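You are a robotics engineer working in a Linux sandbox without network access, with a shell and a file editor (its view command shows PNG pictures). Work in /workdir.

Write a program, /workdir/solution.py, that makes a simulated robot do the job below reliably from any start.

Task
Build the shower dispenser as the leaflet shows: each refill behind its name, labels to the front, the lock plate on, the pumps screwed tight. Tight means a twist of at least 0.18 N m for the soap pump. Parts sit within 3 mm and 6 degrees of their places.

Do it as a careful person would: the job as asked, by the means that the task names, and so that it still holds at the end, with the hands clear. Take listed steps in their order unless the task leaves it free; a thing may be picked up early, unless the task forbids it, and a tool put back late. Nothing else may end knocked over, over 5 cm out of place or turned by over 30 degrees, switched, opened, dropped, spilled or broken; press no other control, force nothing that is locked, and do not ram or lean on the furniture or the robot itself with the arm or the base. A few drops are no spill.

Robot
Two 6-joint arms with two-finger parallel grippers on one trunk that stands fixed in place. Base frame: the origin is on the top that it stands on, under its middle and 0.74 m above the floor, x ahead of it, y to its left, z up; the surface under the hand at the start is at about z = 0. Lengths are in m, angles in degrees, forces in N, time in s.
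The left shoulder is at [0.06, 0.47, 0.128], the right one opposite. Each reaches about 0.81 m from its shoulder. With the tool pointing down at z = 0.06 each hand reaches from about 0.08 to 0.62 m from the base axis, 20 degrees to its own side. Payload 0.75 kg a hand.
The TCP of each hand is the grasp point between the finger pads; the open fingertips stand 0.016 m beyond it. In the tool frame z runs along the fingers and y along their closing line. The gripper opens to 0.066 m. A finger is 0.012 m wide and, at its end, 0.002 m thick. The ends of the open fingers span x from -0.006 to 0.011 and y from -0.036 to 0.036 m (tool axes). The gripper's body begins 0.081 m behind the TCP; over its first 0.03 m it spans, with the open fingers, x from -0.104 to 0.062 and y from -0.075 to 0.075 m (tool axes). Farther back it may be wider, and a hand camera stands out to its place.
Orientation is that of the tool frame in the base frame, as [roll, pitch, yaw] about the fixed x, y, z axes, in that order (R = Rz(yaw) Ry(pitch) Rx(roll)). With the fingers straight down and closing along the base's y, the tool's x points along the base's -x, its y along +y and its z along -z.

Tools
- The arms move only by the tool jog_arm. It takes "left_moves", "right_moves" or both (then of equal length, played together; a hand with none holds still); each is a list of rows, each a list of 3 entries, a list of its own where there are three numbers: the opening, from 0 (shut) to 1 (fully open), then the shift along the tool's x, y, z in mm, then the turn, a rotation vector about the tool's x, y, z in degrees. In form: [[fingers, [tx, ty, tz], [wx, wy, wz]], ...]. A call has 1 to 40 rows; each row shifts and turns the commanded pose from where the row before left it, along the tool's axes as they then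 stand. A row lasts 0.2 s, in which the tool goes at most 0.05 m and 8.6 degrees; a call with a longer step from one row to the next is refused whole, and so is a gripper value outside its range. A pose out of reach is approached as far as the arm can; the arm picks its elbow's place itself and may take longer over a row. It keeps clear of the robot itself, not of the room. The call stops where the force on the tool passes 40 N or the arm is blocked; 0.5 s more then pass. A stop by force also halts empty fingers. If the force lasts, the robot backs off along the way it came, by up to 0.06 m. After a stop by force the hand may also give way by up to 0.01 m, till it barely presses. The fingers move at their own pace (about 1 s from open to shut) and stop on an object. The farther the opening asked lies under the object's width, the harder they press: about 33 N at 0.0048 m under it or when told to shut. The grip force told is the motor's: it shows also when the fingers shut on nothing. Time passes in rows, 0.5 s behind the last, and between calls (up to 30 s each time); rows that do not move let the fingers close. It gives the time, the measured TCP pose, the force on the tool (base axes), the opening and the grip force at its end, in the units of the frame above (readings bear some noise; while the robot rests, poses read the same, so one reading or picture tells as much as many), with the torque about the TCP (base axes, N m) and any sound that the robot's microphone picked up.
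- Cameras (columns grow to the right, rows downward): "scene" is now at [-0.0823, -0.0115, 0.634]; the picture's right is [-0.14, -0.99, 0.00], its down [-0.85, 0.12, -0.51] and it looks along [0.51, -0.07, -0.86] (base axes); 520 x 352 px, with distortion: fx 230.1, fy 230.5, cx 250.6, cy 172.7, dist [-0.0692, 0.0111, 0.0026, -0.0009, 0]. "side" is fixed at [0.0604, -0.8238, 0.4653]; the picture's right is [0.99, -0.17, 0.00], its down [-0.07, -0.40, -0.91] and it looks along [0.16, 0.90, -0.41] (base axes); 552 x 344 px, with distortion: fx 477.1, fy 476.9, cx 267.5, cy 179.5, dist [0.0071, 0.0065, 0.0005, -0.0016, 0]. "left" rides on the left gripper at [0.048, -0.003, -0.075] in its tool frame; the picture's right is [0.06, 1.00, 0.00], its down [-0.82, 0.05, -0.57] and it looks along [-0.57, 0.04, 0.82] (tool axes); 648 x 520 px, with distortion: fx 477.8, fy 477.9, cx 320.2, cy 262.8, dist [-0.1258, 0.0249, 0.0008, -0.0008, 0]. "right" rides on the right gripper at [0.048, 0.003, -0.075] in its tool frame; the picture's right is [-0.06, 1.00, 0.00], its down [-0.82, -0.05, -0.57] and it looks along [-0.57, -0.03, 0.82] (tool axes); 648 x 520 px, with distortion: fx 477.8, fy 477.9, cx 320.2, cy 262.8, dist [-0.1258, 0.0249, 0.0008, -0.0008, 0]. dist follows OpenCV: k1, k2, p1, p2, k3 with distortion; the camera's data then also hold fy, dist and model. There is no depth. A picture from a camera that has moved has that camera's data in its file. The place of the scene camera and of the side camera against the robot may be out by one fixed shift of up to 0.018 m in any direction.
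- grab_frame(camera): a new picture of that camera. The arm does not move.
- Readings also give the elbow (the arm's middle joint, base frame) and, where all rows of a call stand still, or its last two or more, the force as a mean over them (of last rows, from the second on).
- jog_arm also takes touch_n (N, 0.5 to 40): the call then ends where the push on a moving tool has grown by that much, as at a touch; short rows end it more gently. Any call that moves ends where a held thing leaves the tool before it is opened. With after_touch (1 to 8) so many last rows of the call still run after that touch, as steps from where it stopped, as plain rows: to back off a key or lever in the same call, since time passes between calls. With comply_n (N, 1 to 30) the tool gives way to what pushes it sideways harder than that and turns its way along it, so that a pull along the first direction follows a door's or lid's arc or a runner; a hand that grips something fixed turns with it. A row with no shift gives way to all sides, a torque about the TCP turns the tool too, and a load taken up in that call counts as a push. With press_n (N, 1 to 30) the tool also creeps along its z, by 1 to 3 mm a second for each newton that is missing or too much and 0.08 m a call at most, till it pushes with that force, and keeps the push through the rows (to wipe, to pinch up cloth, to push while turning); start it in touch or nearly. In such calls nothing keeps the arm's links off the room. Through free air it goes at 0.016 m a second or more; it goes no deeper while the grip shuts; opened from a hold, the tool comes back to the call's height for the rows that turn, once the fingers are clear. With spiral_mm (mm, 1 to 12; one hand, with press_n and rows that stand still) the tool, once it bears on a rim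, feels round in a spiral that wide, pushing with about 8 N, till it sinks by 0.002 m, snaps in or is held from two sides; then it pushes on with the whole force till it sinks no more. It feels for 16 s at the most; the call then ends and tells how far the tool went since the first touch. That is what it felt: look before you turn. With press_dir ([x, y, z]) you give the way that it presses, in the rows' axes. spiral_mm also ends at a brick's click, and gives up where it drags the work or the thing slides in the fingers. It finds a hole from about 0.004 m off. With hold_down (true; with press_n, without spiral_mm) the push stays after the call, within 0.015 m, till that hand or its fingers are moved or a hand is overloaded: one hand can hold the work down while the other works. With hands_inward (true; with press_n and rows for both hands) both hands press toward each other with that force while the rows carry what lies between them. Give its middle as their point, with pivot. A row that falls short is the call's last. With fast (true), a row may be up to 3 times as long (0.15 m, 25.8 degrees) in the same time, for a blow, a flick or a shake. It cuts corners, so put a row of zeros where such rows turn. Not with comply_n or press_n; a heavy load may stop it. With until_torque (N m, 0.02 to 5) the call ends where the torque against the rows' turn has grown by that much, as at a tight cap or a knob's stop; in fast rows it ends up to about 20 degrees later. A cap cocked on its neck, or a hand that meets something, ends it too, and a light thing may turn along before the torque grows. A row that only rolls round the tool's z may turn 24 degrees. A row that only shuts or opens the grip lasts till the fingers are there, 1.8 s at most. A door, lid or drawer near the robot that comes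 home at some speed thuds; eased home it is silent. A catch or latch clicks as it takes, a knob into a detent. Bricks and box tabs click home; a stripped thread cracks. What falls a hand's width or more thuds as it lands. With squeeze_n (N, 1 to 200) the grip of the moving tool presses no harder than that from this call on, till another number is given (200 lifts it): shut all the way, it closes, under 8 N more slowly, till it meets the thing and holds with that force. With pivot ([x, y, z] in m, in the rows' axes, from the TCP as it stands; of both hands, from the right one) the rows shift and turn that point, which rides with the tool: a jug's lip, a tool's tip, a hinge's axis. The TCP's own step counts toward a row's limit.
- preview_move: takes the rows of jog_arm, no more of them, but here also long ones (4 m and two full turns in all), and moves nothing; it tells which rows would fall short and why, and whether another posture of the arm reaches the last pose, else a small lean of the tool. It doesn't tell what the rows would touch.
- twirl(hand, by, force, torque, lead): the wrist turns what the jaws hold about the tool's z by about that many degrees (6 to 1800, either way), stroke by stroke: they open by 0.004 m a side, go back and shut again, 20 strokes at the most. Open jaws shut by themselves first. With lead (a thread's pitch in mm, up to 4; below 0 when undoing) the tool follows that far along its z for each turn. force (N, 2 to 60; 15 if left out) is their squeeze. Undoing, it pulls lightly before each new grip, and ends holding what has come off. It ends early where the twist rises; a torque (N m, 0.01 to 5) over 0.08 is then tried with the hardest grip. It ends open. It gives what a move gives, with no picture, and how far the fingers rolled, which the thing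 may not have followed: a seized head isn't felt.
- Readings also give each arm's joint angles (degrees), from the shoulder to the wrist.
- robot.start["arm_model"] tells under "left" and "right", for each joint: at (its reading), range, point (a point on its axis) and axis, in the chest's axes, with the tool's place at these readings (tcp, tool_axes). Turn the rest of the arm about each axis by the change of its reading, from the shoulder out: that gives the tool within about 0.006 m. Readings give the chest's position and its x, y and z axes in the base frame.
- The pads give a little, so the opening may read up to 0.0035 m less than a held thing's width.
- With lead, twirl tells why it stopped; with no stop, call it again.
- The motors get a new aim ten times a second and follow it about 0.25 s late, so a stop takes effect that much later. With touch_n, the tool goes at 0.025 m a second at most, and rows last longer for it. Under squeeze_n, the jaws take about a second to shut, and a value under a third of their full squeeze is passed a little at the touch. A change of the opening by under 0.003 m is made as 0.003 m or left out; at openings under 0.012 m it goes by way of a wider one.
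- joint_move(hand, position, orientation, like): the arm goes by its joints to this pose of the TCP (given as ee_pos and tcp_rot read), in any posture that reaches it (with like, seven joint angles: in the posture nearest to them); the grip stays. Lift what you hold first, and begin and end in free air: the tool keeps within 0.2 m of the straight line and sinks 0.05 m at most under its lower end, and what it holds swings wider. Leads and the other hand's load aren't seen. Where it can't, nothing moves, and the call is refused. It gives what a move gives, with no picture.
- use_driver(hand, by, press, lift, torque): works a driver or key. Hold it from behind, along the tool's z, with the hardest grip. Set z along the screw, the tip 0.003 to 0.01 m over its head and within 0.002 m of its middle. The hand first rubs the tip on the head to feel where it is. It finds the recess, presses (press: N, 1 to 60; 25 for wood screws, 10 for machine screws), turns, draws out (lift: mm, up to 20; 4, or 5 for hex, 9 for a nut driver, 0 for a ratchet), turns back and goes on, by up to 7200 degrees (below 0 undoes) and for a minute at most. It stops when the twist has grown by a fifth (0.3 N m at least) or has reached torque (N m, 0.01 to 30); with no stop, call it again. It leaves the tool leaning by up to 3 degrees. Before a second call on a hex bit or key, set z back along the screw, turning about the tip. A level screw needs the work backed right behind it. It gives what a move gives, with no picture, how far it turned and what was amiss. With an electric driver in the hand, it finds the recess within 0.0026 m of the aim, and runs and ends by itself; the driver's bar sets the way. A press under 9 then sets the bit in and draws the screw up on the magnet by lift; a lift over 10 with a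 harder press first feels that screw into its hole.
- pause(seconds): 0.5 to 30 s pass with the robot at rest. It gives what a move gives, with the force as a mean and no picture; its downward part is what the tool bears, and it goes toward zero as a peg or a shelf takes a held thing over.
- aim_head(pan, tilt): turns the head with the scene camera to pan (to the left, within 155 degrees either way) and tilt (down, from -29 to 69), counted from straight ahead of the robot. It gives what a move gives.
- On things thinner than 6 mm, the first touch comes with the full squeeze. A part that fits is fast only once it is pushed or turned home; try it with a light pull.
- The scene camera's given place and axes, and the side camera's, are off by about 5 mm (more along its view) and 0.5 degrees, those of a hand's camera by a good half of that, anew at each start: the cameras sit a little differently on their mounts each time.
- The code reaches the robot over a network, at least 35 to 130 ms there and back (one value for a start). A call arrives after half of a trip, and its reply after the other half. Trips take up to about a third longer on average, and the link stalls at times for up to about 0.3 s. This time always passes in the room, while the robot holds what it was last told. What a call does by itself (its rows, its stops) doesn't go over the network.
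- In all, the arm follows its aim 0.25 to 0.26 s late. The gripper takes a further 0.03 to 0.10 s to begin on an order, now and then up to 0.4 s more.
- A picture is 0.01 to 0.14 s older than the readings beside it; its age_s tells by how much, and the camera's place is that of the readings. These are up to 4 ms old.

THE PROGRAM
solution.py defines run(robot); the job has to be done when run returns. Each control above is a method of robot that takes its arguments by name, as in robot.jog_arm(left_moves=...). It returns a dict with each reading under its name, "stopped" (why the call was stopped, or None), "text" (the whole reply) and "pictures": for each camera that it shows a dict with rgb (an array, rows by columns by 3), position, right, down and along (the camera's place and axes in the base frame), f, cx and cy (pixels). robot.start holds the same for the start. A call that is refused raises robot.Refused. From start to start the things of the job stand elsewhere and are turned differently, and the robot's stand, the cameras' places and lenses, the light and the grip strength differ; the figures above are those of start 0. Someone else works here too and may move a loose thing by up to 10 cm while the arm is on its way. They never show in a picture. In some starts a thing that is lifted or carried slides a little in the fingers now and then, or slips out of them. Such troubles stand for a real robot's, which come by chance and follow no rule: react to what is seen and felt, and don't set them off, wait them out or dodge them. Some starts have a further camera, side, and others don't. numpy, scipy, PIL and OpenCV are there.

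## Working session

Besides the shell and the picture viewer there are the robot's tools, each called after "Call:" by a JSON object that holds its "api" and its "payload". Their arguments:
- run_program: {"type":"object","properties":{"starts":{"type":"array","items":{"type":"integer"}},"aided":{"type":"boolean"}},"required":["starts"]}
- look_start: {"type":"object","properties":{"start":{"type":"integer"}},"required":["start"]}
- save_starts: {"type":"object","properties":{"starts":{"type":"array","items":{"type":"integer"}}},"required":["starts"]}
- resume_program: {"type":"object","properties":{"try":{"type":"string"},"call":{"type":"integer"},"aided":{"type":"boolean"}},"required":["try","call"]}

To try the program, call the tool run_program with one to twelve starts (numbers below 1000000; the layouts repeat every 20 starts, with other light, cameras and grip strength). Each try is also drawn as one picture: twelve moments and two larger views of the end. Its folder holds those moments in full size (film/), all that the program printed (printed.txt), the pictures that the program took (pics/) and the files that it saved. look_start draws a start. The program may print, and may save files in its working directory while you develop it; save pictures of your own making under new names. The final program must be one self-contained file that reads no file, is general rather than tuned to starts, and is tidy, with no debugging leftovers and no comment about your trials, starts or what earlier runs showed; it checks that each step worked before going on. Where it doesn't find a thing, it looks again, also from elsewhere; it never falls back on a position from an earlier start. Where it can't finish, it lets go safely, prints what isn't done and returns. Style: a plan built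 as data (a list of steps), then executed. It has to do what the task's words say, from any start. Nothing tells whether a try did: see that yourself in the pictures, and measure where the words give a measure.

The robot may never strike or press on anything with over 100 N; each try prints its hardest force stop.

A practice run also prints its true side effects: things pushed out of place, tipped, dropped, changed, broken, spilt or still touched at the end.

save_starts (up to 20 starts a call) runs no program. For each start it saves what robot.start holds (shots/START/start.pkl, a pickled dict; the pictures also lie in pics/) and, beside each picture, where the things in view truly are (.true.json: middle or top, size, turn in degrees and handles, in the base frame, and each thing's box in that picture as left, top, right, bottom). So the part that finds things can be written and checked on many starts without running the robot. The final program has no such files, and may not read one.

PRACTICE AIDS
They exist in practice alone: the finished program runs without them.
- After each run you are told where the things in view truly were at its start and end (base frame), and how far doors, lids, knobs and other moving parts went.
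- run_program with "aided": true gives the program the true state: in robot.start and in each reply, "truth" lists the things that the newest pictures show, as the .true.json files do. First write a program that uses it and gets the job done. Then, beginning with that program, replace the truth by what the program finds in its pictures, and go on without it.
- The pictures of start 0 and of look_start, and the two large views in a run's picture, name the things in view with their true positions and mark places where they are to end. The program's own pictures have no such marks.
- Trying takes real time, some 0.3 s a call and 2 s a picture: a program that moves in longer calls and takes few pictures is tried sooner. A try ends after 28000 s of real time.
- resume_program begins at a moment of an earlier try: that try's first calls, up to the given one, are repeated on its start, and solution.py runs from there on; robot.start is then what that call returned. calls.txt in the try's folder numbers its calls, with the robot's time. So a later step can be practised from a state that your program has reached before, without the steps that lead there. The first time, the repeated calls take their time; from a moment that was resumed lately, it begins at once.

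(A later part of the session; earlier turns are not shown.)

```bash
cd /workdir; cat src/g_arm.py src/h_eyes.py
```

```text
# ---------------------------------------------------------------- moving an arm

FULL_OPENING = 0.066
SLACK = DEG * np.array([0.25, 0.5, 0.38, 0.17, 0.12, 0.27])
LEAST_TURN = DEG * np.array([0.04, 0.08, 0.08, 0.15, 0.12, 0.2])
PARKED = {side: pose((0.33, 0.39 * k, 0.28)) @ turned(Z * -15 * k * DEG) @ DOWN
          for side, k in (("left", 1), ("right", -1))}


class Trouble(Exception):
    """What keeps a step from going on."""


def tool_reading(reply, side):
    roll, pitch, yaw = DEG * np.array(reply[side + "_tcp_rot"])
    return pose(reply[side + "_ee_pos"], rot(Z * yaw) @ rot(Y * pitch) @ rot(X * roll))


class Arm:
    """Moves one arm to true poses, allowing for the sag and the friction of its joints."""

    def __init__(self, robot, world, side):
        self.robot, self.world, self.side = robot, world, side
        self.mount = inv(tool_reading(robot.start, side)) @ picture_pose(robot.start["pictures"][side])
        self.joints = Joints(world, side)
        self.tool = Frame(world, self.joints, np.eye(4), PLAY)
        self.camera = Frame(world, self.tool, self.mount, spread(3.5, 3.5, 3.5, 0.3, 0.3, 0.3))
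        self.grip, self.sag, self.parked, self.other = 1.0, np.zeros(6), False, None
        self.width, self.doubts = 0, 0
        self.note(robot.start)
        self.restart()

    def note(self, reply):
        self.reply = reply
        self.opening = reply[self.side + "_opening"]
        self.joints.angles = inverse(self.side, tool_reading(reply, self.side))
        self.tool.seat(self.joints, np.eye(4), PLAY)

    def restart(self):
        """After a stop, the robot aims at where it stands."""
        self.aim, self.sense = self.joints.angles.copy(), np.zeros(6)

    def pose(self):
        return self.tool.pose()

    def view(self):
        picture = self.robot.grab_frame(camera=self.side)["pictures"][self.side]
        self.joints.angles = inverse(self.side, picture_pose(picture) @ inv(self.mount))
        self.tool.seat(self.joints, np.eye(4), PLAY)
        return View(picture, self.camera)

    def load(self):
        return next((thing for thing in self.world.things() if thing.parent is self.tool), None)

    def gripping(self):
        """Whether the fingers stand as far apart as the thing that they were shut on is wide."""
        return abs(self.opening - self.width) < min(0.005, 0.75 * self.width)

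    def carried(self):
        return self.load() and (self.load(), self.load().local)

    def balls(self):
        return arm_balls(self.side, [self.pose()], self.opening)[0]

    def jog(self, rows, **options):
        """Runs the rows; False if they ended on the torque asked for."""
        for first in range(0, len(rows), 40):
            try:
                self.note(self.robot.jog_arm(**{self.side + "_moves": rows[first:first + 40]}, **options))
            except self.robot.Refused as refusal:
                self.restart()
                raise Trouble(refusal) from None
            stop, load = self.reply["stopped"], self.load()
            if stop:
                self.restart()
            if load and self.grip == 0 and not self.gripping():
                load.lose()
                raise Trouble(f"the {load.name} slipped out of the fingers")
            if stop and "torque" not in stop:
                raise Trouble(stop)
            if stop:
                return False
        return True

    def follow(self, waypoints, free=True, **options):
        """Goes through joint readings, a row each. In free air it learns the sag from where it ends."""
        start = last = self.joints.angles
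        rows, moved = [], np.zeros(6, bool)
        for q in waypoints:
            moving = abs(q - last) > LEAST_TURN
            moved |= moving
            self.sense = np.where(moving, np.sign(q - last), self.sense)
            last = np.where(moving, q, last)
            aim = np.where(moving, q + self.sag + self.sense * SLACK, self.aim)
            step = log(inv(forward(self.side, self.aim)) @ forward(self.side, aim))
            count = int(max(np.linalg.norm(step[:3]) / 0.042, np.linalg.norm(step[3:]) / (7.8 * DEG))) + 1
            for a, b in itertools.pairwise(np.linspace(self.aim, aim, count + 1)):
                step = log(inv(forward(self.side, a)) @ forward(self.side, b))
                rows.append([self.grip, (step[:3] / MM).tolist(), (step[3:] / DEG).tolist()])
            self.aim = aim
        if not self.jog(rows + [[self.grip, [0, 0, 0], [0, 0, 0]]], **options):
            return False
        if free:
            gain = 0.9 if abs(last - start).max() > 10 * DEG else 0.6
            self.sag += moved * gain * (self.aim - self.joints.angles - self.sense * SLACK - self.sag)
        return True

    def go(self, poses, **options):
        return self.follow([self.joints.angles_for(T) for T in poses], **options)

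    def straight(self, goal, step=0.012, **options):
        start = self.joints.pose()
        way = log(inv(start) @ goal)
        count = int(max(np.linalg.norm(way[:3]) / step, np.linalg.norm(way[3:]) / (5 * DEG))) + 1
        return self.go([start @ exp(way * (i + 1) / count) for i in range(count)], **options)

    def miss(self, goal, point):
        """How far a point of the tool is from where it would be at the goal."""
        return apply(goal, point) - apply(self.joints.pose(), point)

    def settle(self, goal, point=PAD, tolerance=1.2 * MM, tries=6):
        """Brings a point of the tool to its place; the wrist is left alone while it is nearly right."""
        for _ in range(tries):
            q = self.joints.angles_for(goal)
            calm = (abs(q - self.joints.angles) < 0.6 * DEG) & (np.arange(6) > 2)
            if calm[3:].all() and np.linalg.norm(self.miss(goal, point) * (1, 1, 0.5)) < tolerance:
                break
            q[calm] = self.joints.angles[calm]
            T, axes, points = chain(self.side, q + self.joints.offsets)
            lever = np.cross(axes, apply(T, point) - points)[:3].T
            error = apply(inv(self.joints.footing()) @ goal, point) - apply(T, point)
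            q[:3] += np.linalg.solve(lever.T @ lever + 1e-4 * np.eye(3), lever.T @ error)
            self.follow([q])

        grip = float(np.clip(opening / FULL_OPENING, 0, 1))
        if grip != self.grip:
            self.grip = grip
            self.jog([[grip, [0, 0, 0], [0, 0, 0]]] * 2)

    def open_wide(self):
        self.set_grip(FULL_OPENING)

    def way_to(self, goal, height=0):
        return route(self, self.pose(), goal, self.opening, self.carried(), height)

    def travel(self, goal, height=0):
        """Goes to a pose round all that is in the way, once the other arm has made room."""
        legs = self.way_to(goal, height)
        if legs is None:
            raise Trouble("no clear way was found")
        if goal is not PARKED[self.side]:
            self.other.park()
        self.parked = goal is PARKED[self.side]
        for leg in legs:
            if abs(leg - self.joints.angles).max() > DEG or leg is legs[-1]:
                self.follow(leg)

    def park(self):
        if not self.parked:
            self.travel(PARKED[self.side], height=0.24)


# ---------------------------------------------------------------- looking

HEAD_AIMS = ((0, 62), (30, 60), (-30, 60))
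OVERVIEWS = ((0.28, 0.25), (0.14, 0.14), (0.36, 0.06), (0.36, -0.06), (0.14, -0.14), (0.28, -0.3))
PLAIN, SURE, MATCHED, MISSING = 0.75, 0.62, 0.47, 0.35
IN_GRIP = {"bottle": spread(2, 0.4, 2, 0.4, 2.5, 0.35), "plate": spread(2, 0.4, 2, 2.5, 2.5, 1),
           "pump": spread(2, 0.5, 2, 2.5, 2.5, 2.5)}


def play_of(thing):
    """How far a thing may have shifted unseen."""
    if thing.held():
        return 3 * IN_GRIP[thing.kind]
    if thing.kind == "pump":
        return spread(3, 3, 4, 4, 4, 30)
    if thing.parent:
        return spread(0.7, 0.7, 4, 1.5, 1.5, 1.5)
    return spread(5, 5, 0, 0, 0, 4) if thing.kind in ("holder", "stand") else spread(5, 5, 3, 3, 3, 5)


class Eyes:
    """Finds the things, keeps their poses true and reads their labels."""

    def __init__(self, robot, room, arms):
        self.robot, self.room, self.arms = robot, room, arms
        self.head = Frame(room, None, np.eye(4), PLAY)
        self.rng = np.random.default_rng(0)
        self.signs = {0: {}, np.pi: {}}
        self.begin_anew()

    def refit(self, view, thing, fit):
        """A clearly better fit, if the thing, what it stands in or the camera may have shifted; else the old one."""
        before = self.room.covariance.copy()
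        thing.loosen(play_of(thing))
        if thing.parent and not thing.held():
            thing.root().loosen(play_of(thing.root()))
        (view.camera.parent or view.camera).loosen(4 * PLAY)
        wide = self.room.fit(view, thing)
        if wide and wide["score"] > max(fit["score"] + 0.1, MATCHED) and wide["count"] > 0.8 * fit["count"]:
            return wide
        self.room.covariance = before
        return fit

    def fit_in_turn(self, view, things, doubted):
        fits = {}
        for thing in things:
            fit = self.room.fit(view, thing)
            astray = fit and not thing.parent and fit["score"] < MATCHED and view.share(thing.shape, fit) > 0.6
            if astray or (fit and thing in doubted):
                fit = self.refit(view, thing, fit)
            if fit:
                fits[thing] = fit
                if fit["score"] > MATCHED:
                    self.room.learn(thing, view.camera, fit)
        return fits

    def track(self, view, doubted=()):
        """Corrects the poses by a picture, and gives the score of each thing that should show in it.

        While the camera's place is vague, a thing may be taken for its neighbour; so each is tried first.
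        """
        room = self.room
        sizes = {thing: len(view.outline(thing.shape, room.relation(thing, view.camera)[0],
                                         room.screens(view, thing))["points"])
                 for thing in room.parts if thing.place and thing is not room.leaflet}
        things = sorted((thing for thing in sizes if sizes[thing] >= 30), key=sizes.get, reverse=True)
        vague = things and np.trace(room.doubt(things[0], view.camera)[:3, :3]) > 0.015 ** 2
        before, outcomes = room.state(), []
        for first in range(len(things) if vague else 1):
            room.restore(before)
            fits = self.fit_in_turn(view, things[first:] + things[:first], doubted)
            outcomes.append((sum((MATCHED - fit["score"]) * fit["count"] for fit in fits.values()), fits, room.state()))
        _, fits, after = cheapest(outcomes)[0]
        room.restore(after)
        return {thing: fit["score"] for thing, fit in fits.items()}

    def read(self, view, thing):
        """Notes what shows of a bottle's label or of the holder's names."""
        T, others = self.room.relation(thing, view.camera)[0], self.room.screens(view, thing)
        if thing.kind == "holder":
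            for turn, x in itertools.product(self.signs, POCKETS):
                light = view.patch(T @ pose(x * MM * X) @ turned(Z * turn), SIGN, others)
                if light is not None:
                    self.signs[turn][x] = refill_of_hue(hue_of(light))
        if thing.kind == "bottle" and np.linalg.norm(T[:3, 3]) < 0.38:
            for face in range(4):
                light = view.patch(T @ turned(Z * face * np.pi / 2), LABEL, others)
                if light is not None:
                    white = refill_of_hue(hue_of(light)) == "conditioner"
                    ink = ink_in(light) if thing.name == "conditioner" else float(white)
                    self.room.ink[thing].setdefault(face, []).append(ink)

    def hand_view(self, arm):
        self.room.redraw_holder()
        view = arm.view()
        view.cover_fingers(arm.opening)
        view.cover_balls(arm.other.balls())
        return view

    def scene_view(self, aim=HEAD_AIMS[0]):
        self.room.redraw_holder()
        if aim != self.aim:
            self.robot.aim_head(pan=aim[0], tilt=aim[1])
        picture = self.robot.grab_frame(camera="scene")["pictures"]["scene"]
        if aim != self.aim:
            self.head.seat(None, picture_pose(picture), spread(11, 11, 12, 0.5, 0.5, 0.5))
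        view = View(picture, self.head)
        for arm in self.arms:
            view.cover_balls(arm.balls())
        if aim != self.aim:
            self.track(view)
        self.aim = aim
        return view

    def see_fingers(self, arm):
        """Finds where a hand's camera sits from the look of the open fingers."""
        fit = arm.view().fit(finger_shape(arm.opening), self.room.relation(arm.tool, arm.camera)[0],
                             self.room.doubt(arm.tool, arm.camera))
        if fit and fit["score"] > MATCHED:
            self.room.learn(arm.tool, arm.camera, fit)
            self.mounted.add(arm)

    def look(self, arm, *subjects):
        """Looks with a hand's camera, and makes sure that the subjects are where they should be."""
        view = self.hand_view(arm)
        scores = self.track(view, subjects)
        for thing in scores:
            if scores[thing] > MATCHED:
                self.read(view, thing)
        for thing in subjects:
            if thing in scores and max(scores[other] for other in scores if other.rides_on(thing)) < MISSING:
                if thing.held():
                    arm.doubts += 1
                    thing.loosen(8 * IN_GRIP[thing.kind])
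                else:
                    thing.lose()
                raise Trouble(f"the {thing.name} is not where it was")
        return scores

    def glance(self):
        """Makes sure by the head's camera that nothing on the table has been moved."""
        view, room = self.scene_view(), self.room
        for thing in room.parts:
            if thing.place and thing.parent is None:
                fit = room.fit(view, thing, spread(3, 3, 1, 0.5, 0.5, 1))
                if fit and fit["score"] < SURE and view.share(thing.shape, fit) > 0.5:
                    merit, _, best = self.detect(view, thing)
                    better = merit > MATCHED and best["score"] > fit["score"] + 0.15
                    if better and apart(view.camera.pose() @ best["pose"], thing.pose())[0] < 0.01:
                        thing.loosen(play_of(thing))
                    elif better or fit["score"] < MISSING:
                        thing.lose()
                        raise Trouble(f"the {thing.name} has been moved")

    def go_and_see(self, arms, points, facing=None, **options):
        """Takes a hand to a vantage from which all the points show."""
        things = [(thing.shape, inv(thing.pose())) for thing in self.room.things()] if len(points) > 1 else []
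        choices = [choice for arm in arms if not arm.load()
                   for choice in vantages(arm, np.mean(points, 0), facing, self.rng, **options)]
        for _, arm, T in cheapest(choices):
            eye = apply(T, arm.camera.local[:3, 3])
            if (not any(shape.hides(apply(back, points), apply(back, eye)).any() for shape, back in things)
                    and clearance(arm, [T], FULL_OPENING)[0] > 0.03 and arm.way_to(T)):
                arm.open_wide()
                arm.travel(T)
                return arm
        return None

    def inspect(self, arm, thing):
        """Looks at a thing from close by."""
        if not self.go_and_see([arm], [thing.middle()]):
            raise Trouble(f"the {thing.name} can't be looked at")
        if self.look(arm, thing).get(thing, 0) > MATCHED:
            self.close_looks[arm].append(thing)

    def inspect_field(self, thing, T, field):
        """Looks at a field that faces -y in the frame T of a thing; False if there is no vantage."""
        T = thing.pose() @ T
        corners = [(x * field["half"][0], -field["out"] - 3, field["height"] + z * field["half"][1])
                   for x, z in itertools.product((-1.4, 0, 1.4), (-1.2, 1.2))]
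        arm = self.go_and_see(self.arms, apply(T, MM * np.array(corners)), -T[:3, 1])
        if arm:
            self.look(arm, thing)
        return arm is not None

    def peek(self, arm, base):
        """Looks at the holder or the stand from a little aside, past the thing in the hand."""
        view, room = self.hand_view(arm), self.room

        def edges_seen(shift):
            T = pose(-shift) @ base.pose()
            return len(view.outline(base.shape, inv(view.camera.pose()) @ T, room.screens(view, base, T))["points"])

        shifts = self.rng.uniform((-0.08, -0.08, 0), (0.08, 0.08, 0.05), (40, 3))
        for shift in sorted(shifts, key=edges_seen, reverse=True):
            T = pose(shift) @ arm.pose()
            if (joint_room(arm, [T]) > 4 * DEG and clearance(arm, [T], arm.opening, arm.carried())[0] > 0.01
                    and arm.way_to(T)):
                arm.travel(T)
                self.look(arm, base)
                return

    def match(self, view, thing, place):
        """The merit of a place for a thing, the place and the fit there."""
        T = place.pose()
        shape = thing.shape if place.parent is self.room.holder else SOUGHT.get(thing.name, thing.shape)
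        doubt = level_doubt(T, np.hypot(place.sigma, spread(5, 5, 6, 1.5, 1.5, 4)))
        fit = view.fit(shape, inv(view.camera.pose()) @ T, doubt, self.room.screens(view, thing, T))
        if not fit or (thing.kind == "bottle" and refill_of_hue(hue_of(view.inside(fit["edges"]))) != thing.name):
            return 0, place, fit
        return fit["score"] * min(view.share(shape, fit) / 0.7, 1) ** 0.5, place, fit

    def detect(self, view, thing, closely=False):
        """The best match for a thing at rest anywhere in the picture; closely, also askew on other things."""
        room, shape = self.room, SOUGHT.get(thing.name, thing.shape)
        others = [other for other in room.things() if other.kind != "wall" and not other.rides_on(thing)]
        matches = [(0, None, None)] + [self.match(view, thing, place) for place in room.sockets(thing)]
        for attitudes, step, sigma in RESTS[thing.kind]:
            if closely or max(match[0] for match in matches) < SURE:
                poses = view.without(others).scan(shape, attitudes, step)
                poses = (T for T in poses if thing is room.leaflet or room.gap(thing, T) > -0.012)
                for T in itertools.islice(poses, 12):
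                    if thing.kind in ("holder", "stand") and dot(T[:3, 0], thing.pose()[:3, 0]) < 0:
                        T = T @ turned(Z * np.pi)
                    matches.append(self.match(view, thing, Place(None, T, sigma)))
        if closely and max(match[0] for match in matches) < PLAIN:
            tiles = thing.middle()[:2] + TILE * np.array(list(itertools.product((-0.5, 0.5), repeat=2)))
            poses = view.scan(shape, tumbled(thing, self.rng), 0.007, tiles, Ground(others))
            askew = [self.match(view, thing, Place(None, T, ASKEW, 0.05)) for T in itertools.islice(poses, 40)]
            matches += [(merit - 0.05, place, fit) for merit, place, fit in askew
                        if fit and room.gap(thing, view.camera.pose() @ fit["pose"]) > -0.025]
        return max(matches, key=lambda match: match[0])

    def find(self, view, thing, least, closely=False):
        merit, place, fit = self.detect(view, thing, closely)
        if merit > least:
            thing.put(place)
            if place.parent is None:
                thing.loosen(spread(30, 30, 0, 0, 0, 15))
            self.room.learn(thing, view.camera, fit)
            thing.loosen(place.sigma / 2)
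            self.room.note_found(thing)
            self.read(view, thing)
        return merit > least

    def overview(self, arms, point):
        arm = self.go_and_see(arms, [point], distances=(0.28, 0.36))
        if arm:
            view = self.hand_view(arm)
            self.track(view)
            return view
        return None

    def search_round(self, thing):
        """Looks closely round the place where a stray thing was seen last, or seems to be."""
        place, T = thing.place, thing.pose()
        for least in (SURE, SURE, MATCHED + 0.05, MATCHED + 0.05):
            thing.lose()
            view = self.overview(self.arms, np.r_[thing.middle()[:2], 0.05])
            if view and self.find(view, thing, least, closely=True):
                return
        if place:
            thing.put(Place(None, T, ASKEW, place.depth))

    def search(self, views, least):
        """Looks through one view after another till nothing is lost."""
        for view in filter(None, views):
            absent = set()
            for thing in self.lost():
                if thing.name not in absent and not self.find(view, thing, least):
                    absent.add(thing.name)
            if not self.lost():
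                return

    def lost(self):
        return [thing for thing in self.room.parts if not thing.place and thing not in self.unfound]

    def locate(self):
        """Finds whatever isn't located: with the head, then with the hands' cameras."""
        if not self.lost():
            return
        for arm in self.arms:
            arm.park()
        self.search(map(self.scene_view, HEAD_AIMS), SURE)
        for thing in self.room.parts:
            if thing.strayed:
                self.search_round(thing)
            thing.strayed = False
        if self.lost():
            self.search((self.overview([self.arms[y < 0]], (x, y, 0.03)) for x, y in OVERVIEWS), MATCHED + 0.05)
        self.unfound.update(self.lost())

    def begin_anew(self):
        """Forgets what it has made out of the cameras and the arms, and where things stand on the table."""
        for frame in self.room.frames:
            frame.reset()
        self.aim, self.unfound, self.mounted = None, set(), set()
        self.close_looks = {arm: [] for arm in self.arms}
```

```bash
cd /workdir; cat src/i_hands.py src/j_job.py
```

```text
# ---------------------------------------------------------------- handling

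THREAD_TURN, THREAD_PITCH = 728, 0.003
RUN_IN, OVERRUN = 28, 18
START_PRESS = 0.003
TIGHT_TWIST, FIRM_TWIST = 0.18, 0.3
NUDGES = ((0, 0, 0), (0, 0, 0), (1.5, 0, 0), (-1.5, 0, 0), (0, 1.5, 0.5), (0, -1.5, -0.5))
VAGUE = {"bottle": 0.8 * MM, "plate": 0.8 * MM, "pump": 2 * MM}


@dataclass
class Thread:
    """How a pump's spout pointed when it was set on, and how far it has been screwed since."""
    set_at: float
    turn: float = 0
    stalled: bool = False
    tight: bool = False


class Hands:
    """Takes things, sets them into their places and screws the pumps on."""

    def __init__(self, room, arms, eyes):
        self.room, self.arms, self.eyes = room, arms, eyes
        self.threads, self.misfits, self.relayed = {}, [], False

    def close_on(self, arm, thing, goal, second_look):
        """Brings the open fingers round a thing, to the pose that goal gives, and shuts them."""
        arm.width = width_at(thing, inv(thing.pose()) @ goal())
        arm.set_grip(arm.width + SPARE)
        arm.travel(backed(arm, goal()))
        self.eyes.look(arm, thing)
        if second_look:
            self.eyes.glance()
            arm.straight(backed(arm, goal(), 0.025))
            arm.settle(backed(arm, goal(), 0.025), tries=2)
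            self.eyes.look(arm, thing)
        else:
            arm.settle(backed(arm, goal()), tolerance=3 * MM, tries=2)
        arm.straight(goal())
        arm.settle(goal())
        arm.set_grip(0)
        if not arm.gripping():
            thing.lose()
            raise Trouble(f"the fingers didn't close on the {thing.name}")

    @staticmethod
    def jostle(place):
        """What has been pressed on may have slid a little."""
        if place.parent:
            place.parent.root().loosen(spread(1.5, 1.5, 0, 0, 0, 0.5))

    def let_go(self, arm, thing, place):
        arm.set_grip(arm.width + SPARE)
        thing.put(place)
        self.jostle(place)
        arm.straight(backed(arm, arm.pose()))
        self.eyes.look(arm, thing)

    def pick(self, arm, thing, grasp):
        self.close_on(arm, thing, lambda: thing.pose() @ grasp, second_look=True)
        self.room.note_rest()
        clear = thing.pose()[2, 3] + max(thing.place.depth + HOVER, 0.03)
        along_pads = log(inv(arm.pose()) @ thing.pose() @ grasp) * (1, 0, 1, 0, 1, 0)
        thing.put(Place(arm.tool, exp(along_pads) @ inv(grasp), IN_GRIP[thing.kind]))
        arm.doubts = 0
        arm.joints.loosen(np.full(6, 0.1 * DEG))
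        for _ in range(3):
            if thing.pose()[2, 3] < clear - 0.008:
                arm.straight(raised(arm.pose(), clear - thing.pose()[2, 3]))
                self.eyes.look(arm, thing)

    @staticmethod
    def lower(arm, thing, target, depth):
        """Lowers a held thing toward its target, steering it, till it sinks no more."""
        seat, foot = target @ inv(thing.local), thing.local[:3, 3]
        height, trim, stuck = -arm.miss(seat, foot)[2], np.zeros(3), 0
        while stuck < (1 if height < 0.003 else 4) and height > -0.006:
            free = height > depth + 0.006
            step = 0.004 if height > depth - 0.006 else 0.015 if 0.025 < height < depth - 0.015 else 0.008
            arm.straight(pose(trim) @ raised(seat, height - step - 0.002 * stuck), step=0.004, free=free)
            miss = arm.miss(seat, foot)
            if not free:
                trim = np.clip(trim + 0.6 * miss * (1, 1, 0), -0.004, 0.004)
            stuck = stuck + 1 if height + miss[2] < 0.001 else 0
            height = -miss[2]

    def set_down(self, arm, thing, place):
        """Sets a thing into its place; where the fingertips reach below it, it slides the last bit by itself."""
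        subjects = [thing] + [place.parent] * (place.parent is not None)

        def hover():
            return raised(place.pose(), place.depth + HOVER) @ inv(thing.local)

        arm.travel(hover())
        thing.loosen(IN_GRIP[thing.kind] / 3)
        self.eyes.look(arm, *subjects)
        self.eyes.glance()
        for tries, (x, y, turn) in enumerate(NUDGES):
            if joint_room(arm, [hover(), place.pose() @ inv(thing.local)], JOINT_STOPS) < 0:
                break
            if place.parent and (tries or self.room.vagueness(place, thing) > VAGUE[thing.kind]):
                self.eyes.peek(arm, place.parent.root())
                arm.travel(hover())
            arm.settle(hover(), thing.local[:3, 3])
            self.eyes.look(arm, *subjects)
            short = max(0.002 - (inv(thing.local) @ FINGERTIP)[2], 0) if place.parent else 0
            self.lower(arm, thing, place.pose() @ exp(spread(x, y, short / MM, 0, 0, turn)), place.depth - short)
            thing.loosen(IN_GRIP[thing.kind] / 3)
            self.eyes.look(arm, *subjects)
            if not place.parent or thing.pose()[2, 3] < place.pose()[2, 3] + max(0.005, short + 0.003):
                return self.let_go(arm, thing, place)
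            arm.straight(hover())
            self.jostle(place)
        self.misfits.append(thing)
        raise Trouble(f"the {thing.name} doesn't go in")

    def best_move(self, thing, places):
        """The move that brings a thing to one of the places, or nearer to that."""
        stuck = self.misfits.count(thing) >= 2
        direct = None if stuck else plan_move(self.arms, thing, places)
        if direct and (direct[0] < 3 or thing.held() or self.relayed):
            return direct
        stops = self.room.stops(thing)
        relay = plan_move(self.arms, thing, places, stops)
        if relay and not (direct and direct[0] < relay[0] + 0.7):
            return relay
        return direct or plan_move(self.arms, thing, places + stops[:48], self.room.beds(thing))

    def bring(self, things, places):
        """Brings the handiest of the things to one of the places, or to a stop on the way."""
        for arm in self.arms:
            if arm.load():
                if arm.load() not in things or arm.doubts > 1:
                    return self.put_aside()
                things = [arm.load()]
        moves = [(*move, thing) for thing in things if thing.place and not self.room.pinned(thing)
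                 for move in [self.best_move(thing, places)] if move]
        if not moves:
            self.put_aside()
            for thing in things:
                if thing.place and not thing.parent:
                    thing.lose()
            raise Trouble("no grasp leads there")
        _, arm, grasp, place, thing = cheapest(moves)[0]
        if not arm.load():
            self.pick(arm, thing, grasp)
        self.set_down(arm, thing, place)
        self.misfits, self.relayed = [], place not in places

    def shed(self, arm, thing):
        """Lowers a thing as it hangs onto a free spot till it touches, and lets it go."""
        attitude = pose(R=thing.pose()[:3, :3]) @ pose(-thing.shape.centre())
        attitude = raised(attitude, -apply(attitude, thing.shape.corners())[..., 2].min())
        move = plan_move([arm], thing, [], self.room.spots(thing, attitude))
        if move is None:
            raise Trouble(f"the {thing.name} can't be set down")
        arm.travel(raised(move[3].pose(), 0.05) @ inv(thing.local))
        self.lower(arm, thing, move[3].pose(), 0.04)
        arm.open_wide()
        thing.lose()
        arm.straight(backed(arm, arm.pose()))

    def put_aside(self):
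        """Sets down whatever is held, upright if that can be done."""
        for arm in self.arms:
            thing = arm.load()
            sure = thing and arm.doubts < 2 and self.misfits.count(thing) < 3
            move = sure and plan_move([arm], thing, [], self.room.stops(thing))
            if move:
                self.set_down(arm, thing, move[3])
            elif thing:
                self.shed(arm, thing)

    def screwed(self, bottle):
        """The degrees by which the pump on a bottle has been turned since it was set on."""
        spout = heading(self.room.pump_on(bottle).local)
        thread = self.threads.setdefault(bottle, Thread(spout))
        return thread.turn + wrap(thread.set_at - spout - thread.turn * DEG) / DEG

    @staticmethod
    def twist(arm):
        """The torque against a clockwise turn about the pads."""
        force, torque = (np.array(arm.reply[arm.side + key]) for key in ("_ft_force", "_ft_torque"))
        return (torque - np.cross(arm.pose()[:3, :3] @ PAD, force))[2]

    @staticmethod
    def helix(start, turn, step):
        """The degrees and the tool's pose at each step of a clockwise stroke."""
        return [(angle, raised(about(apply(start, PAD), -Z * angle * DEG) @ start, -THREAD_PITCH * angle / 360))
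                for angle in np.linspace(0, turn, int(turn / step) + 2)[1:]]

    def tighten(self, arm, turn, least):
        """Turns in small steps, past the least degrees only till the twist is firm.

        Gives by how much the twist has varied and whether it has become firm.
        """
        twists = []
        for angle, T in self.helix(arm.joints.pose(), turn, 2.5):
            arm.go([T], free=False)
            twists.append(self.twist(arm))
            if angle > least and twists[-1] - min(np.median(twists[:5]), 0.2) > FIRM_TWIST:
                return max(np.ptp(twists), FIRM_TWIST), True
        return np.ptp(twists), False

    def screw(self, bottle):
        """One stroke on a bottle's pump: a long one, or near the thread's end a slow one that tightens."""
        pump, before = self.room.pump_on(bottle), self.screwed(bottle)
        thread, left = self.threads[bottle], THREAD_TURN - before
        last = left < RUN_IN + 15 or thread.stalled
        ahead = 0 if thread.stalled else left if left > -8 else 70
        wanted = max(ahead + OVERRUN, 25) if last else left - RUN_IN
        stroke = plan_stroke(self.arms, pump, wanted, OVERRUN + 10 if last else 0)
        if stroke is None:
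            raise Trouble("the pump can't be reached")
        arm, grasp, turn = stroke
        self.close_on(arm, pump, lambda: upright_at(pump) @ grasp, second_look=False)
        start, rise, firm = arm.joints.pose(), 0, False
        if last:
            rise, firm = self.tighten(arm, turn, 15 if thread.stalled else left - 5)
        else:
            pressed = raised(start, -START_PRESS if before < 30 else 0)
            arm.go([pressed] + [T for _, T in self.helix(pressed, turn, STROKE_STEP)], free=False, until_torque=0.3)
        rolled = (15 - heading(arm.joints.pose() @ inv(start)) / DEG) % 360 - 15
        followed = np.clip(ahead, rolled - OVERRUN, rolled) if last else rolled
        thread.turn = before + followed
        sunk = min(thread.turn, THREAD_TURN) / 360 * THREAD_PITCH
        local = pose((LOOSE_PUMP - sunk) * Z) @ turned(Z * (heading(pump.local) - followed * DEG))
        self.let_go(arm, pump, Place(bottle, local, spread(1, 1, 2, 1.5, 1.5, 10), pump.place.depth))
        gained = self.screwed(bottle) - before
        thread.stalled = firm or gained < min(20, turn / 2)
        thread.tight = (firm and abs(gained - left) < 8) or (rise > TIGHT_TWIST and rolled - gained > 7)

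    def recover(self):
        """Gets both hands clear after a mishap."""
        for arm in self.arms:
            if not arm.parked:
                if arm.load():
                    arm.straight(overhead(arm.side, arm.pose(), arm.pose()[2, 3] + 0.03))
                else:
                    if arm.grip == 0 and arm.opening > 0.004:
                        arm.set_grip(arm.opening + SPARE)
                    arm.straight(backed(arm, arm.pose(), 0.04))
                arm.park()


# ---------------------------------------------------------------- the plan

MOST_ACTIONS, MOST_TROUBLES, MOST_ROUNDS = 36, 8, 3


@dataclass
class Step:
    """A step is taken again and again until its check holds."""
    name: str
    action: object
    check: object
    arguments: tuple = ()


class Job:
    """The actions and checks of which the plan is made."""

    def __init__(self, robot):
        self.room = Room()
        self.arms = [Arm(robot, self.room, side) for side in SHOULDER]
        self.arms[0].other, self.arms[1].other = reversed(self.arms)
        self.eyes = Eyes(robot, self.room, self.arms)
        self.hands = Hands(self.room, self.arms, self.eyes)
        self.reviewed = set()

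    def see_fingers(self, arm):
        arm.open_wide()
        self.eyes.see_fingers(arm)
        if not self.fingers_seen(arm):
            self.eyes.inspect(arm, self.room.holder)

    def fingers_seen(self, arm):
        return arm in self.eyes.mounted

    def look_over(self, arm, thing, _count):
        self.eyes.inspect(arm, thing)

    def looked_over(self, arm, thing, count):
        return self.eyes.close_looks[arm].count(thing) >= count

    def read_names(self):
        signs = self.eyes.signs
        unread = [(turn, x) for turn, names in signs.items() for x in (0, -PITCH, PITCH)
                  if x not in names and len(set(names.values())) == len(names)]
        if not unread:
            signs.update((turn, {}) for turn in list(signs))
        if not any(self.eyes.inspect_field(self.room.holder, pose(x * MM * X) @ turned(Z * turn), SIGN)
                   for turn, x in unread):
            raise Trouble("the names can't be read")

    def names_read(self):
        """A blank side reads alike all along; on the front, two names tell the third."""
        for turn, names in self.eyes.signs.items():
            if self.room.front is None and len(set(names.values())) == len(names) >= 2:
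                rest_x = [x for x in POCKETS if x not in names]
                self.room.front = turn
                self.room.pocket_of = dict.fromkeys(REFILLS, sum(rest_x)) | {name: x for x, name in names.items()}
        return self.room.front is not None

    def read_label(self, bottle):
        faces = [face for face in range(4) if face not in self.room.ink[bottle]]
        if not faces:
            self.room.ink[bottle].clear()
        elif not any(self.eyes.inspect_field(bottle, turned(Z * face * np.pi / 2), LABEL) for face in faces):
            self.hands.bring([bottle], self.room.stops(bottle)[8:40])

    def label_read(self, bottle):
        return bottle.place is not None and self.room.label_turn(bottle) is not None

    def fit_refill(self, bottle):
        if not self.label_read(bottle):
            return self.read_label(bottle)
        self.hands.bring([bottle], [self.room.own_pocket(bottle)])

    def refill_fitted(self, bottle):
        return self.label_read(bottle) and sits_in(bottle, self.room.own_pocket(bottle))

    def review_label(self, bottle):
        if not self.refill_fitted(bottle):
            return self.fit_refill(bottle)
        face = round((self.room.front - heading(bottle.local)) / (np.pi / 2)) % 4
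        if np.median(self.room.ink[bottle].get(face, [0])) < INKED:
            self.eyes.inspect_field(bottle, turned(Z * face * np.pi / 2), LABEL)
        self.reviewed.add(bottle)

    def label_reviewed(self, bottle):
        return bottle in self.reviewed and self.refill_fitted(bottle)

    def fit_plate(self):
        self.hands.bring([self.room.plate], [self.room.plate_seat(turn) for turn in (0, np.pi)])

    def plate_fitted(self):
        return any(sits_in(self.room.plate, self.room.plate_seat(turn)) for turn in (0, np.pi))

    def set_pump(self, bottle):
        """Sets a pump on, if possible so that its spout will point to the front when it is tight."""
        room = self.room
        loose = [pump for pump in room.pumps if pump.parent not in room.bottles]
        self.hands.threads.pop(bottle, None)
        self.hands.bring(loose, [room.neck(bottle, (THREAD_TURN + turn) * DEG, cost=5 * bool(turn))
                                 for turn in range(0, 360, 60)])

    def pump_set(self, bottle):
        return self.room.pump_on(bottle) is not None

    def screw_pump(self, bottle):
        (self.hands.screw if self.pump_set(bottle) else self.set_pump)(bottle)

    def pump_tight(self, bottle):
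        return self.pump_set(bottle) and bottle in self.hands.threads and self.hands.threads[bottle].tight

    def park(self):
        self.hands.put_aside()
        for arm in self.arms:
            arm.park()

    def parked(self):
        return all(arm.parked and not arm.load() for arm in self.arms)

    def survey_plan(self):
        room, (left, right) = self.room, self.arms
        return [
            Step("see the right fingers", self.see_fingers, self.fingers_seen, (right,)),
            Step("see the left fingers", self.see_fingers, self.fingers_seen, (left,)),
            Step("look over the pumps", self.look_over, self.looked_over, (right, room.stand, 2)),
            Step("look over the holder", self.look_over, self.looked_over, (right, room.holder, 2)),
            Step("look over the holder", self.look_over, self.looked_over, (left, room.holder, 2)),
            Step("read the names", self.read_names, self.names_read),
            *(Step(f"find the {bottle.name} label", self.read_label, self.label_read, (bottle,))
              for bottle in room.bottles),
        ]

    def assembly_plan(self):
        """The leaflet's steps; of like parts, the one that has to be reached over the others goes first."""
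        room = self.room
        bottles = sorted(room.bottles, key=lambda bottle: room.pocket(room.pocket_of[bottle.name], 0).pose()[1, 3])
        steps = [Step(f"put the {bottle.name} behind its name", self.fit_refill, self.refill_fitted, (bottle,))
                 for bottle in bottles]
        steps += [Step(f"see the {bottle.name} label in front", self.review_label, self.label_reviewed, (bottle,))
                  for bottle in bottles]
        steps += [Step("put the lock plate on", self.fit_plate, self.plate_fitted)]
        for bottle in reversed(bottles):
            steps += [Step(f"set a pump on the {bottle.name}", self.set_pump, self.pump_set, (bottle,)),
                      Step(f"screw the {bottle.name} pump tight", self.screw_pump, self.pump_tight, (bottle,))]
        return steps

    def take(self, step):
        """Takes a step till it is done; False if it can't be."""
        troubles = 0
        for _ in range(MOST_ACTIONS):
            try:
                self.eyes.locate()
                if step.check(*step.arguments):
                    return True
                step.action(*step.arguments)
            except Trouble as trouble:
                print(f"{step.name}: {trouble}")
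                with contextlib.suppress(Trouble):
                    self.hands.recover()
                troubles += 1
                if troubles == MOST_TROUBLES:
                    break
        return step.check(*step.arguments)


def sits_in(thing, place):
    distance, angle = apart(thing.pose(), place.pose())
    return thing.parent is place.parent and distance < 4 * MM and angle < 5 * DEG


def run(robot):
    job = Job(robot)
    for _ in range(MOST_ROUNDS):
        plan = job.survey_plan()
        if all(map(job.take, plan)):
            plan = job.assembly_plan()
            all(map(job.take, plan))
        finish = Step("clear the hands", job.park, job.parked)
        job.take(finish)
        undone = [step.name for step in plan + [finish] if not step.check(*step.arguments)]
        if not undone:
            break
        job.eyes.begin_anew()
    print("Not done: " + "; ".join(undone) if undone else "The dispenser is built.")
```

```bash
cd /workdir; ls runs/023_start9 | head -20; cat dev/spy.py; cat dev/replay.py; cat dev/build.py
```

```text
calls.txt
film
film.png
log.pkl
pics
printed.txt
solution.py
spy.txt
v006.jpg
v010.jpg
v012.jpg
v016.jpg
v018.jpg
v023.jpg
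v025.jpg
v027.jpg
v029.jpg
v031.jpg
v033.jpg
v035.jpg
import builtins
_F=open('spy.txt','w')
def print(*a,**k): builtins.print(*a,file=_F,flush=True)
NAMES={'holder':'dispenser holder','plate':'lock plate','pump':'soap pump','stand':'pump stand'}
def _err(th):
    n=NAMES.get(th.kind,th.name+' refill'); ts=[t for t in (_R.truth or []) if t['name']==n]
    if not ts: return ''
    c=apply(th.pose(),OFF[n]); t=min(ts,key=lambda t:np.linalg.norm(c-t['centre'])); per=90 if th.kind=='bottle' else 360 if th.kind=='pump' else 180
    return '{%.1f %.1f %.1f %.1f t%.0f/%d}'%(*((c-t['centre'])/MM),(heading(th.pose())/DEG-t['yaw']+per/2)%per-per/2,angle_between(th.pose()[:3,2],Z)/DEG,t['tilt'])
def _n(): return '#%d'%(len(_R.log)-1)
def spy(cls,name,after=None,before=None):
    f=getattr(cls,name); static=isinstance(cls.__dict__[name],staticmethod)
    def g(*a,**k):
        if before: before(*a,**k)
        o=f(*a,**k)
        if after: after(o,*a,**k)
        return o
    setattr(cls,name,staticmethod(g) if static else g)
def _track(o,s,view,doubted=()):
    print(_n(),'  see',' '.join('%s%s %.2f%s'%('*'*(t in doubted),t.name[:5],v,_err(t) if t in doubted else '') for t,v in o.items()))
    cv2.imwrite('v%03d.jpg'%(len(_R.log)-1),draw(view,s.room,1))
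spy(Eyes,'track',_track)
spy(Eyes,'detect',lambda o,s,v,t,c=False:print(_n(),'  detect',t.name+'+'*c,'%.2f'%o[0],o[1] and (o[1].parent and o[1].parent.name,apply(v.camera.pose()@o[2]['pose'],t.shape.centre())/MM,'askew'*(o[1].sigma is ASKEW),round(angle_between((v.camera.pose()@o[2]['pose'])[:3,2],Z)/DEG))))
spy(Hands,'shed',None,lambda s,a,t:print(_n(),'SHED',t.name))
spy(Job,'take',lambda o,s,st:o or print('FAILED',st.name),lambda s,st:print(_n(),'t=%.0f cpu=%.0f'%(max(o.get('time_s',0) for _,_,o in _R.log[-9:]),time.process_time()),'STEP',st.name))
spy(Job,'assembly_plan',None,lambda s:print(' signs',s.eyes.signs,'ink',{b.name:{f:np.round(v,2).tolist() for f,v in i.items()} for b,i in s.room.ink.items()},'offsets',[a.joints.offsets/DEG for a in s.arms]))
spy(Hands,'pick',lambda o,s,a,t,g:print(_n(),'  picked',a.opening,'in hand',md(log(g@t.local))),lambda s,a,t,g:print(_n(),' pick',t.name,a.side,'tilt %.0f'%(angle_between(g[:3,2],-Z)/DEG)))
spy(Hands,'set_down',lambda o,s,a,t,p:print(_n(),'  set',md(log(inv(p.pose())@t.pose()))),lambda s,a,t,p:print(_n(),' set_down',t.name,'on',p.parent and p.parent.name,p.pose()[:3,3]/MM))
spy(Hands,'lower',lambda o,a,t,T,d:print(_n(),'  lowered',md(log(inv(T)@t.pose())),a.reply[a.side+'_ft_force']),lambda a,t,T,d:print(_n(),'  lower from',md(log(inv(T)@t.pose()))))
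_lk=Eyes.look
def _look(s,arm,*sub):
    th=arm.load(); a=th and th.local
    o=_lk(s,arm,*sub)
    if th and (np.linalg.norm(apply(inv(th.local),PAD)-apply(inv(a),PAD))>.0025 or apart(a,th.local)[1]>4*DEG): print(_n(),'SLID',th.name,(apply(inv(th.local),PAD)-apply(inv(a),PAD))/MM,'%.0f'%(apart(a,th.local)[1]/DEG))
    return o
Eyes.look=_look
spy(Eyes,'peek',None,lambda s,a,b:print(_n(),'  peek'))
spy(World,'vagueness',lambda o,*a:print(_n(),'  vague %.2f'%(o/MM)))
spy(Hands,'twist',lambda o,a:_TW.append(round(float(o),2)))
_TW=[]
def _screw(o,s,b):
    print(_n(),'  stroke',[a.side for a in s.arms if not a.parked],'now %.0f'%s.screwed(b),'guess %.0f'%s.threads[b].turn,'z %.1f'%(s.room.pump_on(b).local[2,3]/MM),'tight',s.threads[b].tight,_TW); _TW.clear()
spy(Hands,'screw',_screw)
_run=run
def run(robot):
    global _R
    _R=Logged(robot)
    try: _run(_R)
    except Exception: traceback.print_exc(file=_F); builtins.print('CRASH')
    finally:
        _R.save(False); print('END calls',len(_R.log),'cpu %.0f'%time.process_time()); _F.close(); builtins.print(*open('spy.txt').read().split('\n')[-3:])
# offline replay of a run: load(dir) gives the log with pictures; upto(L, call) gives the job. LIB=020 uses that run's code.
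import sys,glob,os,pickle; sys.path.insert(0,'/workdir/dev')
if os.environ.get('LIB'): exec(open('/workdir/dev/old/%s.py'%os.environ['LIB']).read().split('\nimport pickle,time')[0])
else: from lib import *
exec(open('/workdir/dev/dbg.py').read())
class Stop(BaseException): pass
class Pic(dict):
    def __getitem__(s,k):
        return cv2.imread(dict.__getitem__(s,'file'))[...,::-1].copy() if k=='rgb' else dict.__getitem__(s,k)
def load(d):
    d=glob.glob('/workdir/runs/'+d)[0]
    L=pickle.load(open(d+'/log.pkl','rb'))
    fs=sorted(glob.glob(d+'/pics/*.png'),key=lambda f:int(os.path.basename(f).split('_')[0]))
    fs=[f for f in fs if not os.path.basename(f).startswith('000')]
    for c in L[0][2]['pictures']: L[0][2]['pictures'][c]=Pic(L[0][2]['pictures'][c],file=f'{d}/pics/000_{c}.png')
    i=0
    for n,k,o in L:
        if n=='grab_frame':
            assert k['camera'] in os.path.basename(fs[i]),(fs[i],k)
            o['pictures'][k['camera']]=Pic(o['pictures'][k['camera']],file=fs[i]); i+=1
    return L
class Replay:
    class Refused(Exception): pass
    def __init__(s,L,stop=1e9): s.L=L; s.start=L[0][2]; s.i=0; s.stop=stop
    def __getattr__(s,name):
        def f(**k):
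            s.i+=1
            if s.i>s.stop or s.i>=len(s.L) or s.L[s.i][0]!=name or k.get('camera')!=s.L[s.i][1].get('camera'):
                print('replay ends at',s.i,name); raise Stop
            return s.L[s.i][2]
        return f
def upto(L,stop):
    jobs=[]; init=Job.__init__
    def hook(s,r): init(s,r); jobs.append(s)
    Job.__init__=hook
    try: run(Replay(L,stop))
    except Stop: pass
    finally: Job.__init__=init
    return jobs[0]
import sys,glob
def source(extra=()):
    return ''.join(open(f).read() for f in sorted(glob.glob('/workdir/src/[a-z]_*.py'))).rstrip()+'\n'+''.join('\n\n'+open(f).read() for f in extra)
if __name__=='__main__':
    open('/workdir/dev/lib.py','w').write(source())
    if len(sys.argv)>1: open('/workdir/solution.py','w').write(source([f'/workdir/dev/{n}.py' for n in sys.argv[1:] if n!='final']))
```

```bash
cd /workdir; grep -n "" runs/023_start9/spy.txt | awk -F'#' '{print}' | sed -n '1,4p'; wc runs/023_start9/spy.txt; grep -n "#10[5-9][0-9]\|#11[0-9][0-9]" runs/023_start9/spy.txt | cut -c1-230 | head -150
```

```text
1:#0 t=0 cpu=0 STEP see the right fingers
2:#6   see 
3:#6   detect leaflet 0.87 (None, array([619.63, 128.55, 116.32]), '', 29)
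4:#6   detect holder 0.89 (None, array([317.18,  40.63,  66.44]), '', 0)
  497  4840 27954 runs/023_start9/spy.txt
410:#1061   see *pump 0.80{-3.3 0.4 0.2 0.6 t1/0} lock  0.67 condi 0.72
411:#1061   stroke ['left'] now 727 guess 728 z 32.0 tight True [0.1, 0.13, 0.14, 0.16, 0.14, 0.17, 0.17, 0.21, 0.21, 0.26, 0.36, 0.51]
412:#1061 t=1526 cpu=228 STEP set a pump on the conditioner
413:#1061  pick pump right tilt 30
414:#1067   see *pump 0.81{0.0 -2.1 1.6 -65.7 t89/90}
415:#1071   see *pump 0.71{0.3 -2.0 2.0 -65.9 t90/90}
418:#1077  pick pump right tilt 50
419:#1079   see *pump 0.52{7.6 -7.7 0.3 -60.5 t91/90}
420:#1083   see *pump 0.45{7.6 -7.7 0.3 -60.5 t91/90}
421:#1088   see *pump 0.49{7.8 -6.9 -1.5 -60.8 t89/90} pump  0.83
422:#1088   picked 0.0297 in hand [ 2.85 -2.07 -0.18 -1.29 -1.75 -0.  ]
423:#1088  set_down pump on conditioner [317.89  32.37  52.48]
424:#1092   see *pump 0.51{8.1 -3.2 -1.0 -125.3 t0/1} pump 0.77
425:#1092 SLID pump [ 0.14 -0.07  0.04] 5
426:#1093   vague 1.25
427:#1099   see *pump 0.51{8.2 -3.7 -0.4 -123.5 t1/1} pump 0.72
428:#1099   lower from [-0.66  0.6  93.13 -0.23  0.55  2.51]
429:#1112   lowered [ 1.86 -1.73 -0.57 -0.73 -0.48  0.17] [-2.0, 0.2, 8.7]
430:#1113   see *pump 0.55{7.4 -4.6 -0.5 -121.4 t0/0} lock  0.71
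431:#1116   see *pump 0.59{6.7 -4.5 1.7 -114.7 t2/0} lock  0.82 pump 0.85
432:#1116   set [ 0.03 -0.94  1.06 -1.96 -0.78  8.13]
433:#1116 t=1620 cpu=243 STEP screw the conditioner pump tight
434:#1122   see *pump 0.66{1.7 1.7 1.0 -38.1 t1/0} pump 0.87 lock  0.74
435:#1136   see *pump 0.80{-1.9 0.2 0.7 0.6 t0/0} lock  0.86
436:#1136   stroke ['left'] now 147 guess 262 z 36.2 tight False []
437:#1140   see pump 0.90 *pump 0.75{-2.7 0.3 0.1 0.4 t0/0} holde 0.93 lock  0.74 body  0.61
438:#1153   see *pump 0.76{-2.0 0.1 0.8 -0.0 t0/0} lock  0.81
439:#1153   stroke ['left'] now 446 guess 446 z 33.3 tight False []
440:#1158   see *pump 0.75{-2.2 0.4 0.6 -0.3 t0/0} pump 0.87 lock  0.78 holde 0.92 body  0.67
442:#1166   see lock  0.88 *pump 0.67{-1.9 0.5 0.2 -0.3 t0/0} shamp 0.67 holde 0.84 pump  0.60
443:#1166   stroke ['left'] now 616 guess 623 z 31.7 tight False []
444:#1168   see *pump 0.69{-2.0 0.4 0.1 -0.1 t0/0} lock  0.75 shamp 0.76
446:#1176   see lock  0.86 *pump 0.72{-1.8 0.7 -0.2 -0.1 t0/0} shamp 0.78 holde 0.64 pump  0.57
447:#1176   stroke ['left'] now 616 guess 632 z 31.4 tight False []
448:#1178   see *pump 0.75{-1.7 0.6 -0.4 -0.3 t0/0} lock  0.80 shamp 0.60
449:#1193   see *pump 0.71{-2.0 0.4 -0.0 0.7 t0/0} lock  0.78 shamp 0.79
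450:#1193   stroke ['left'] now 616 guess 616 z 31.5 tight True [0.62, 0.75, 0.71, 0.66, 0.62, 0.54, 0.57]
451:#1193 t=1759 cpu=252 STEP set a pump on the shampoo
452:#1193  pick pump right tilt 30
453:#1199   see *pump 0.84{0.7 -1.5 1.6 -65.8 t90/90}
```

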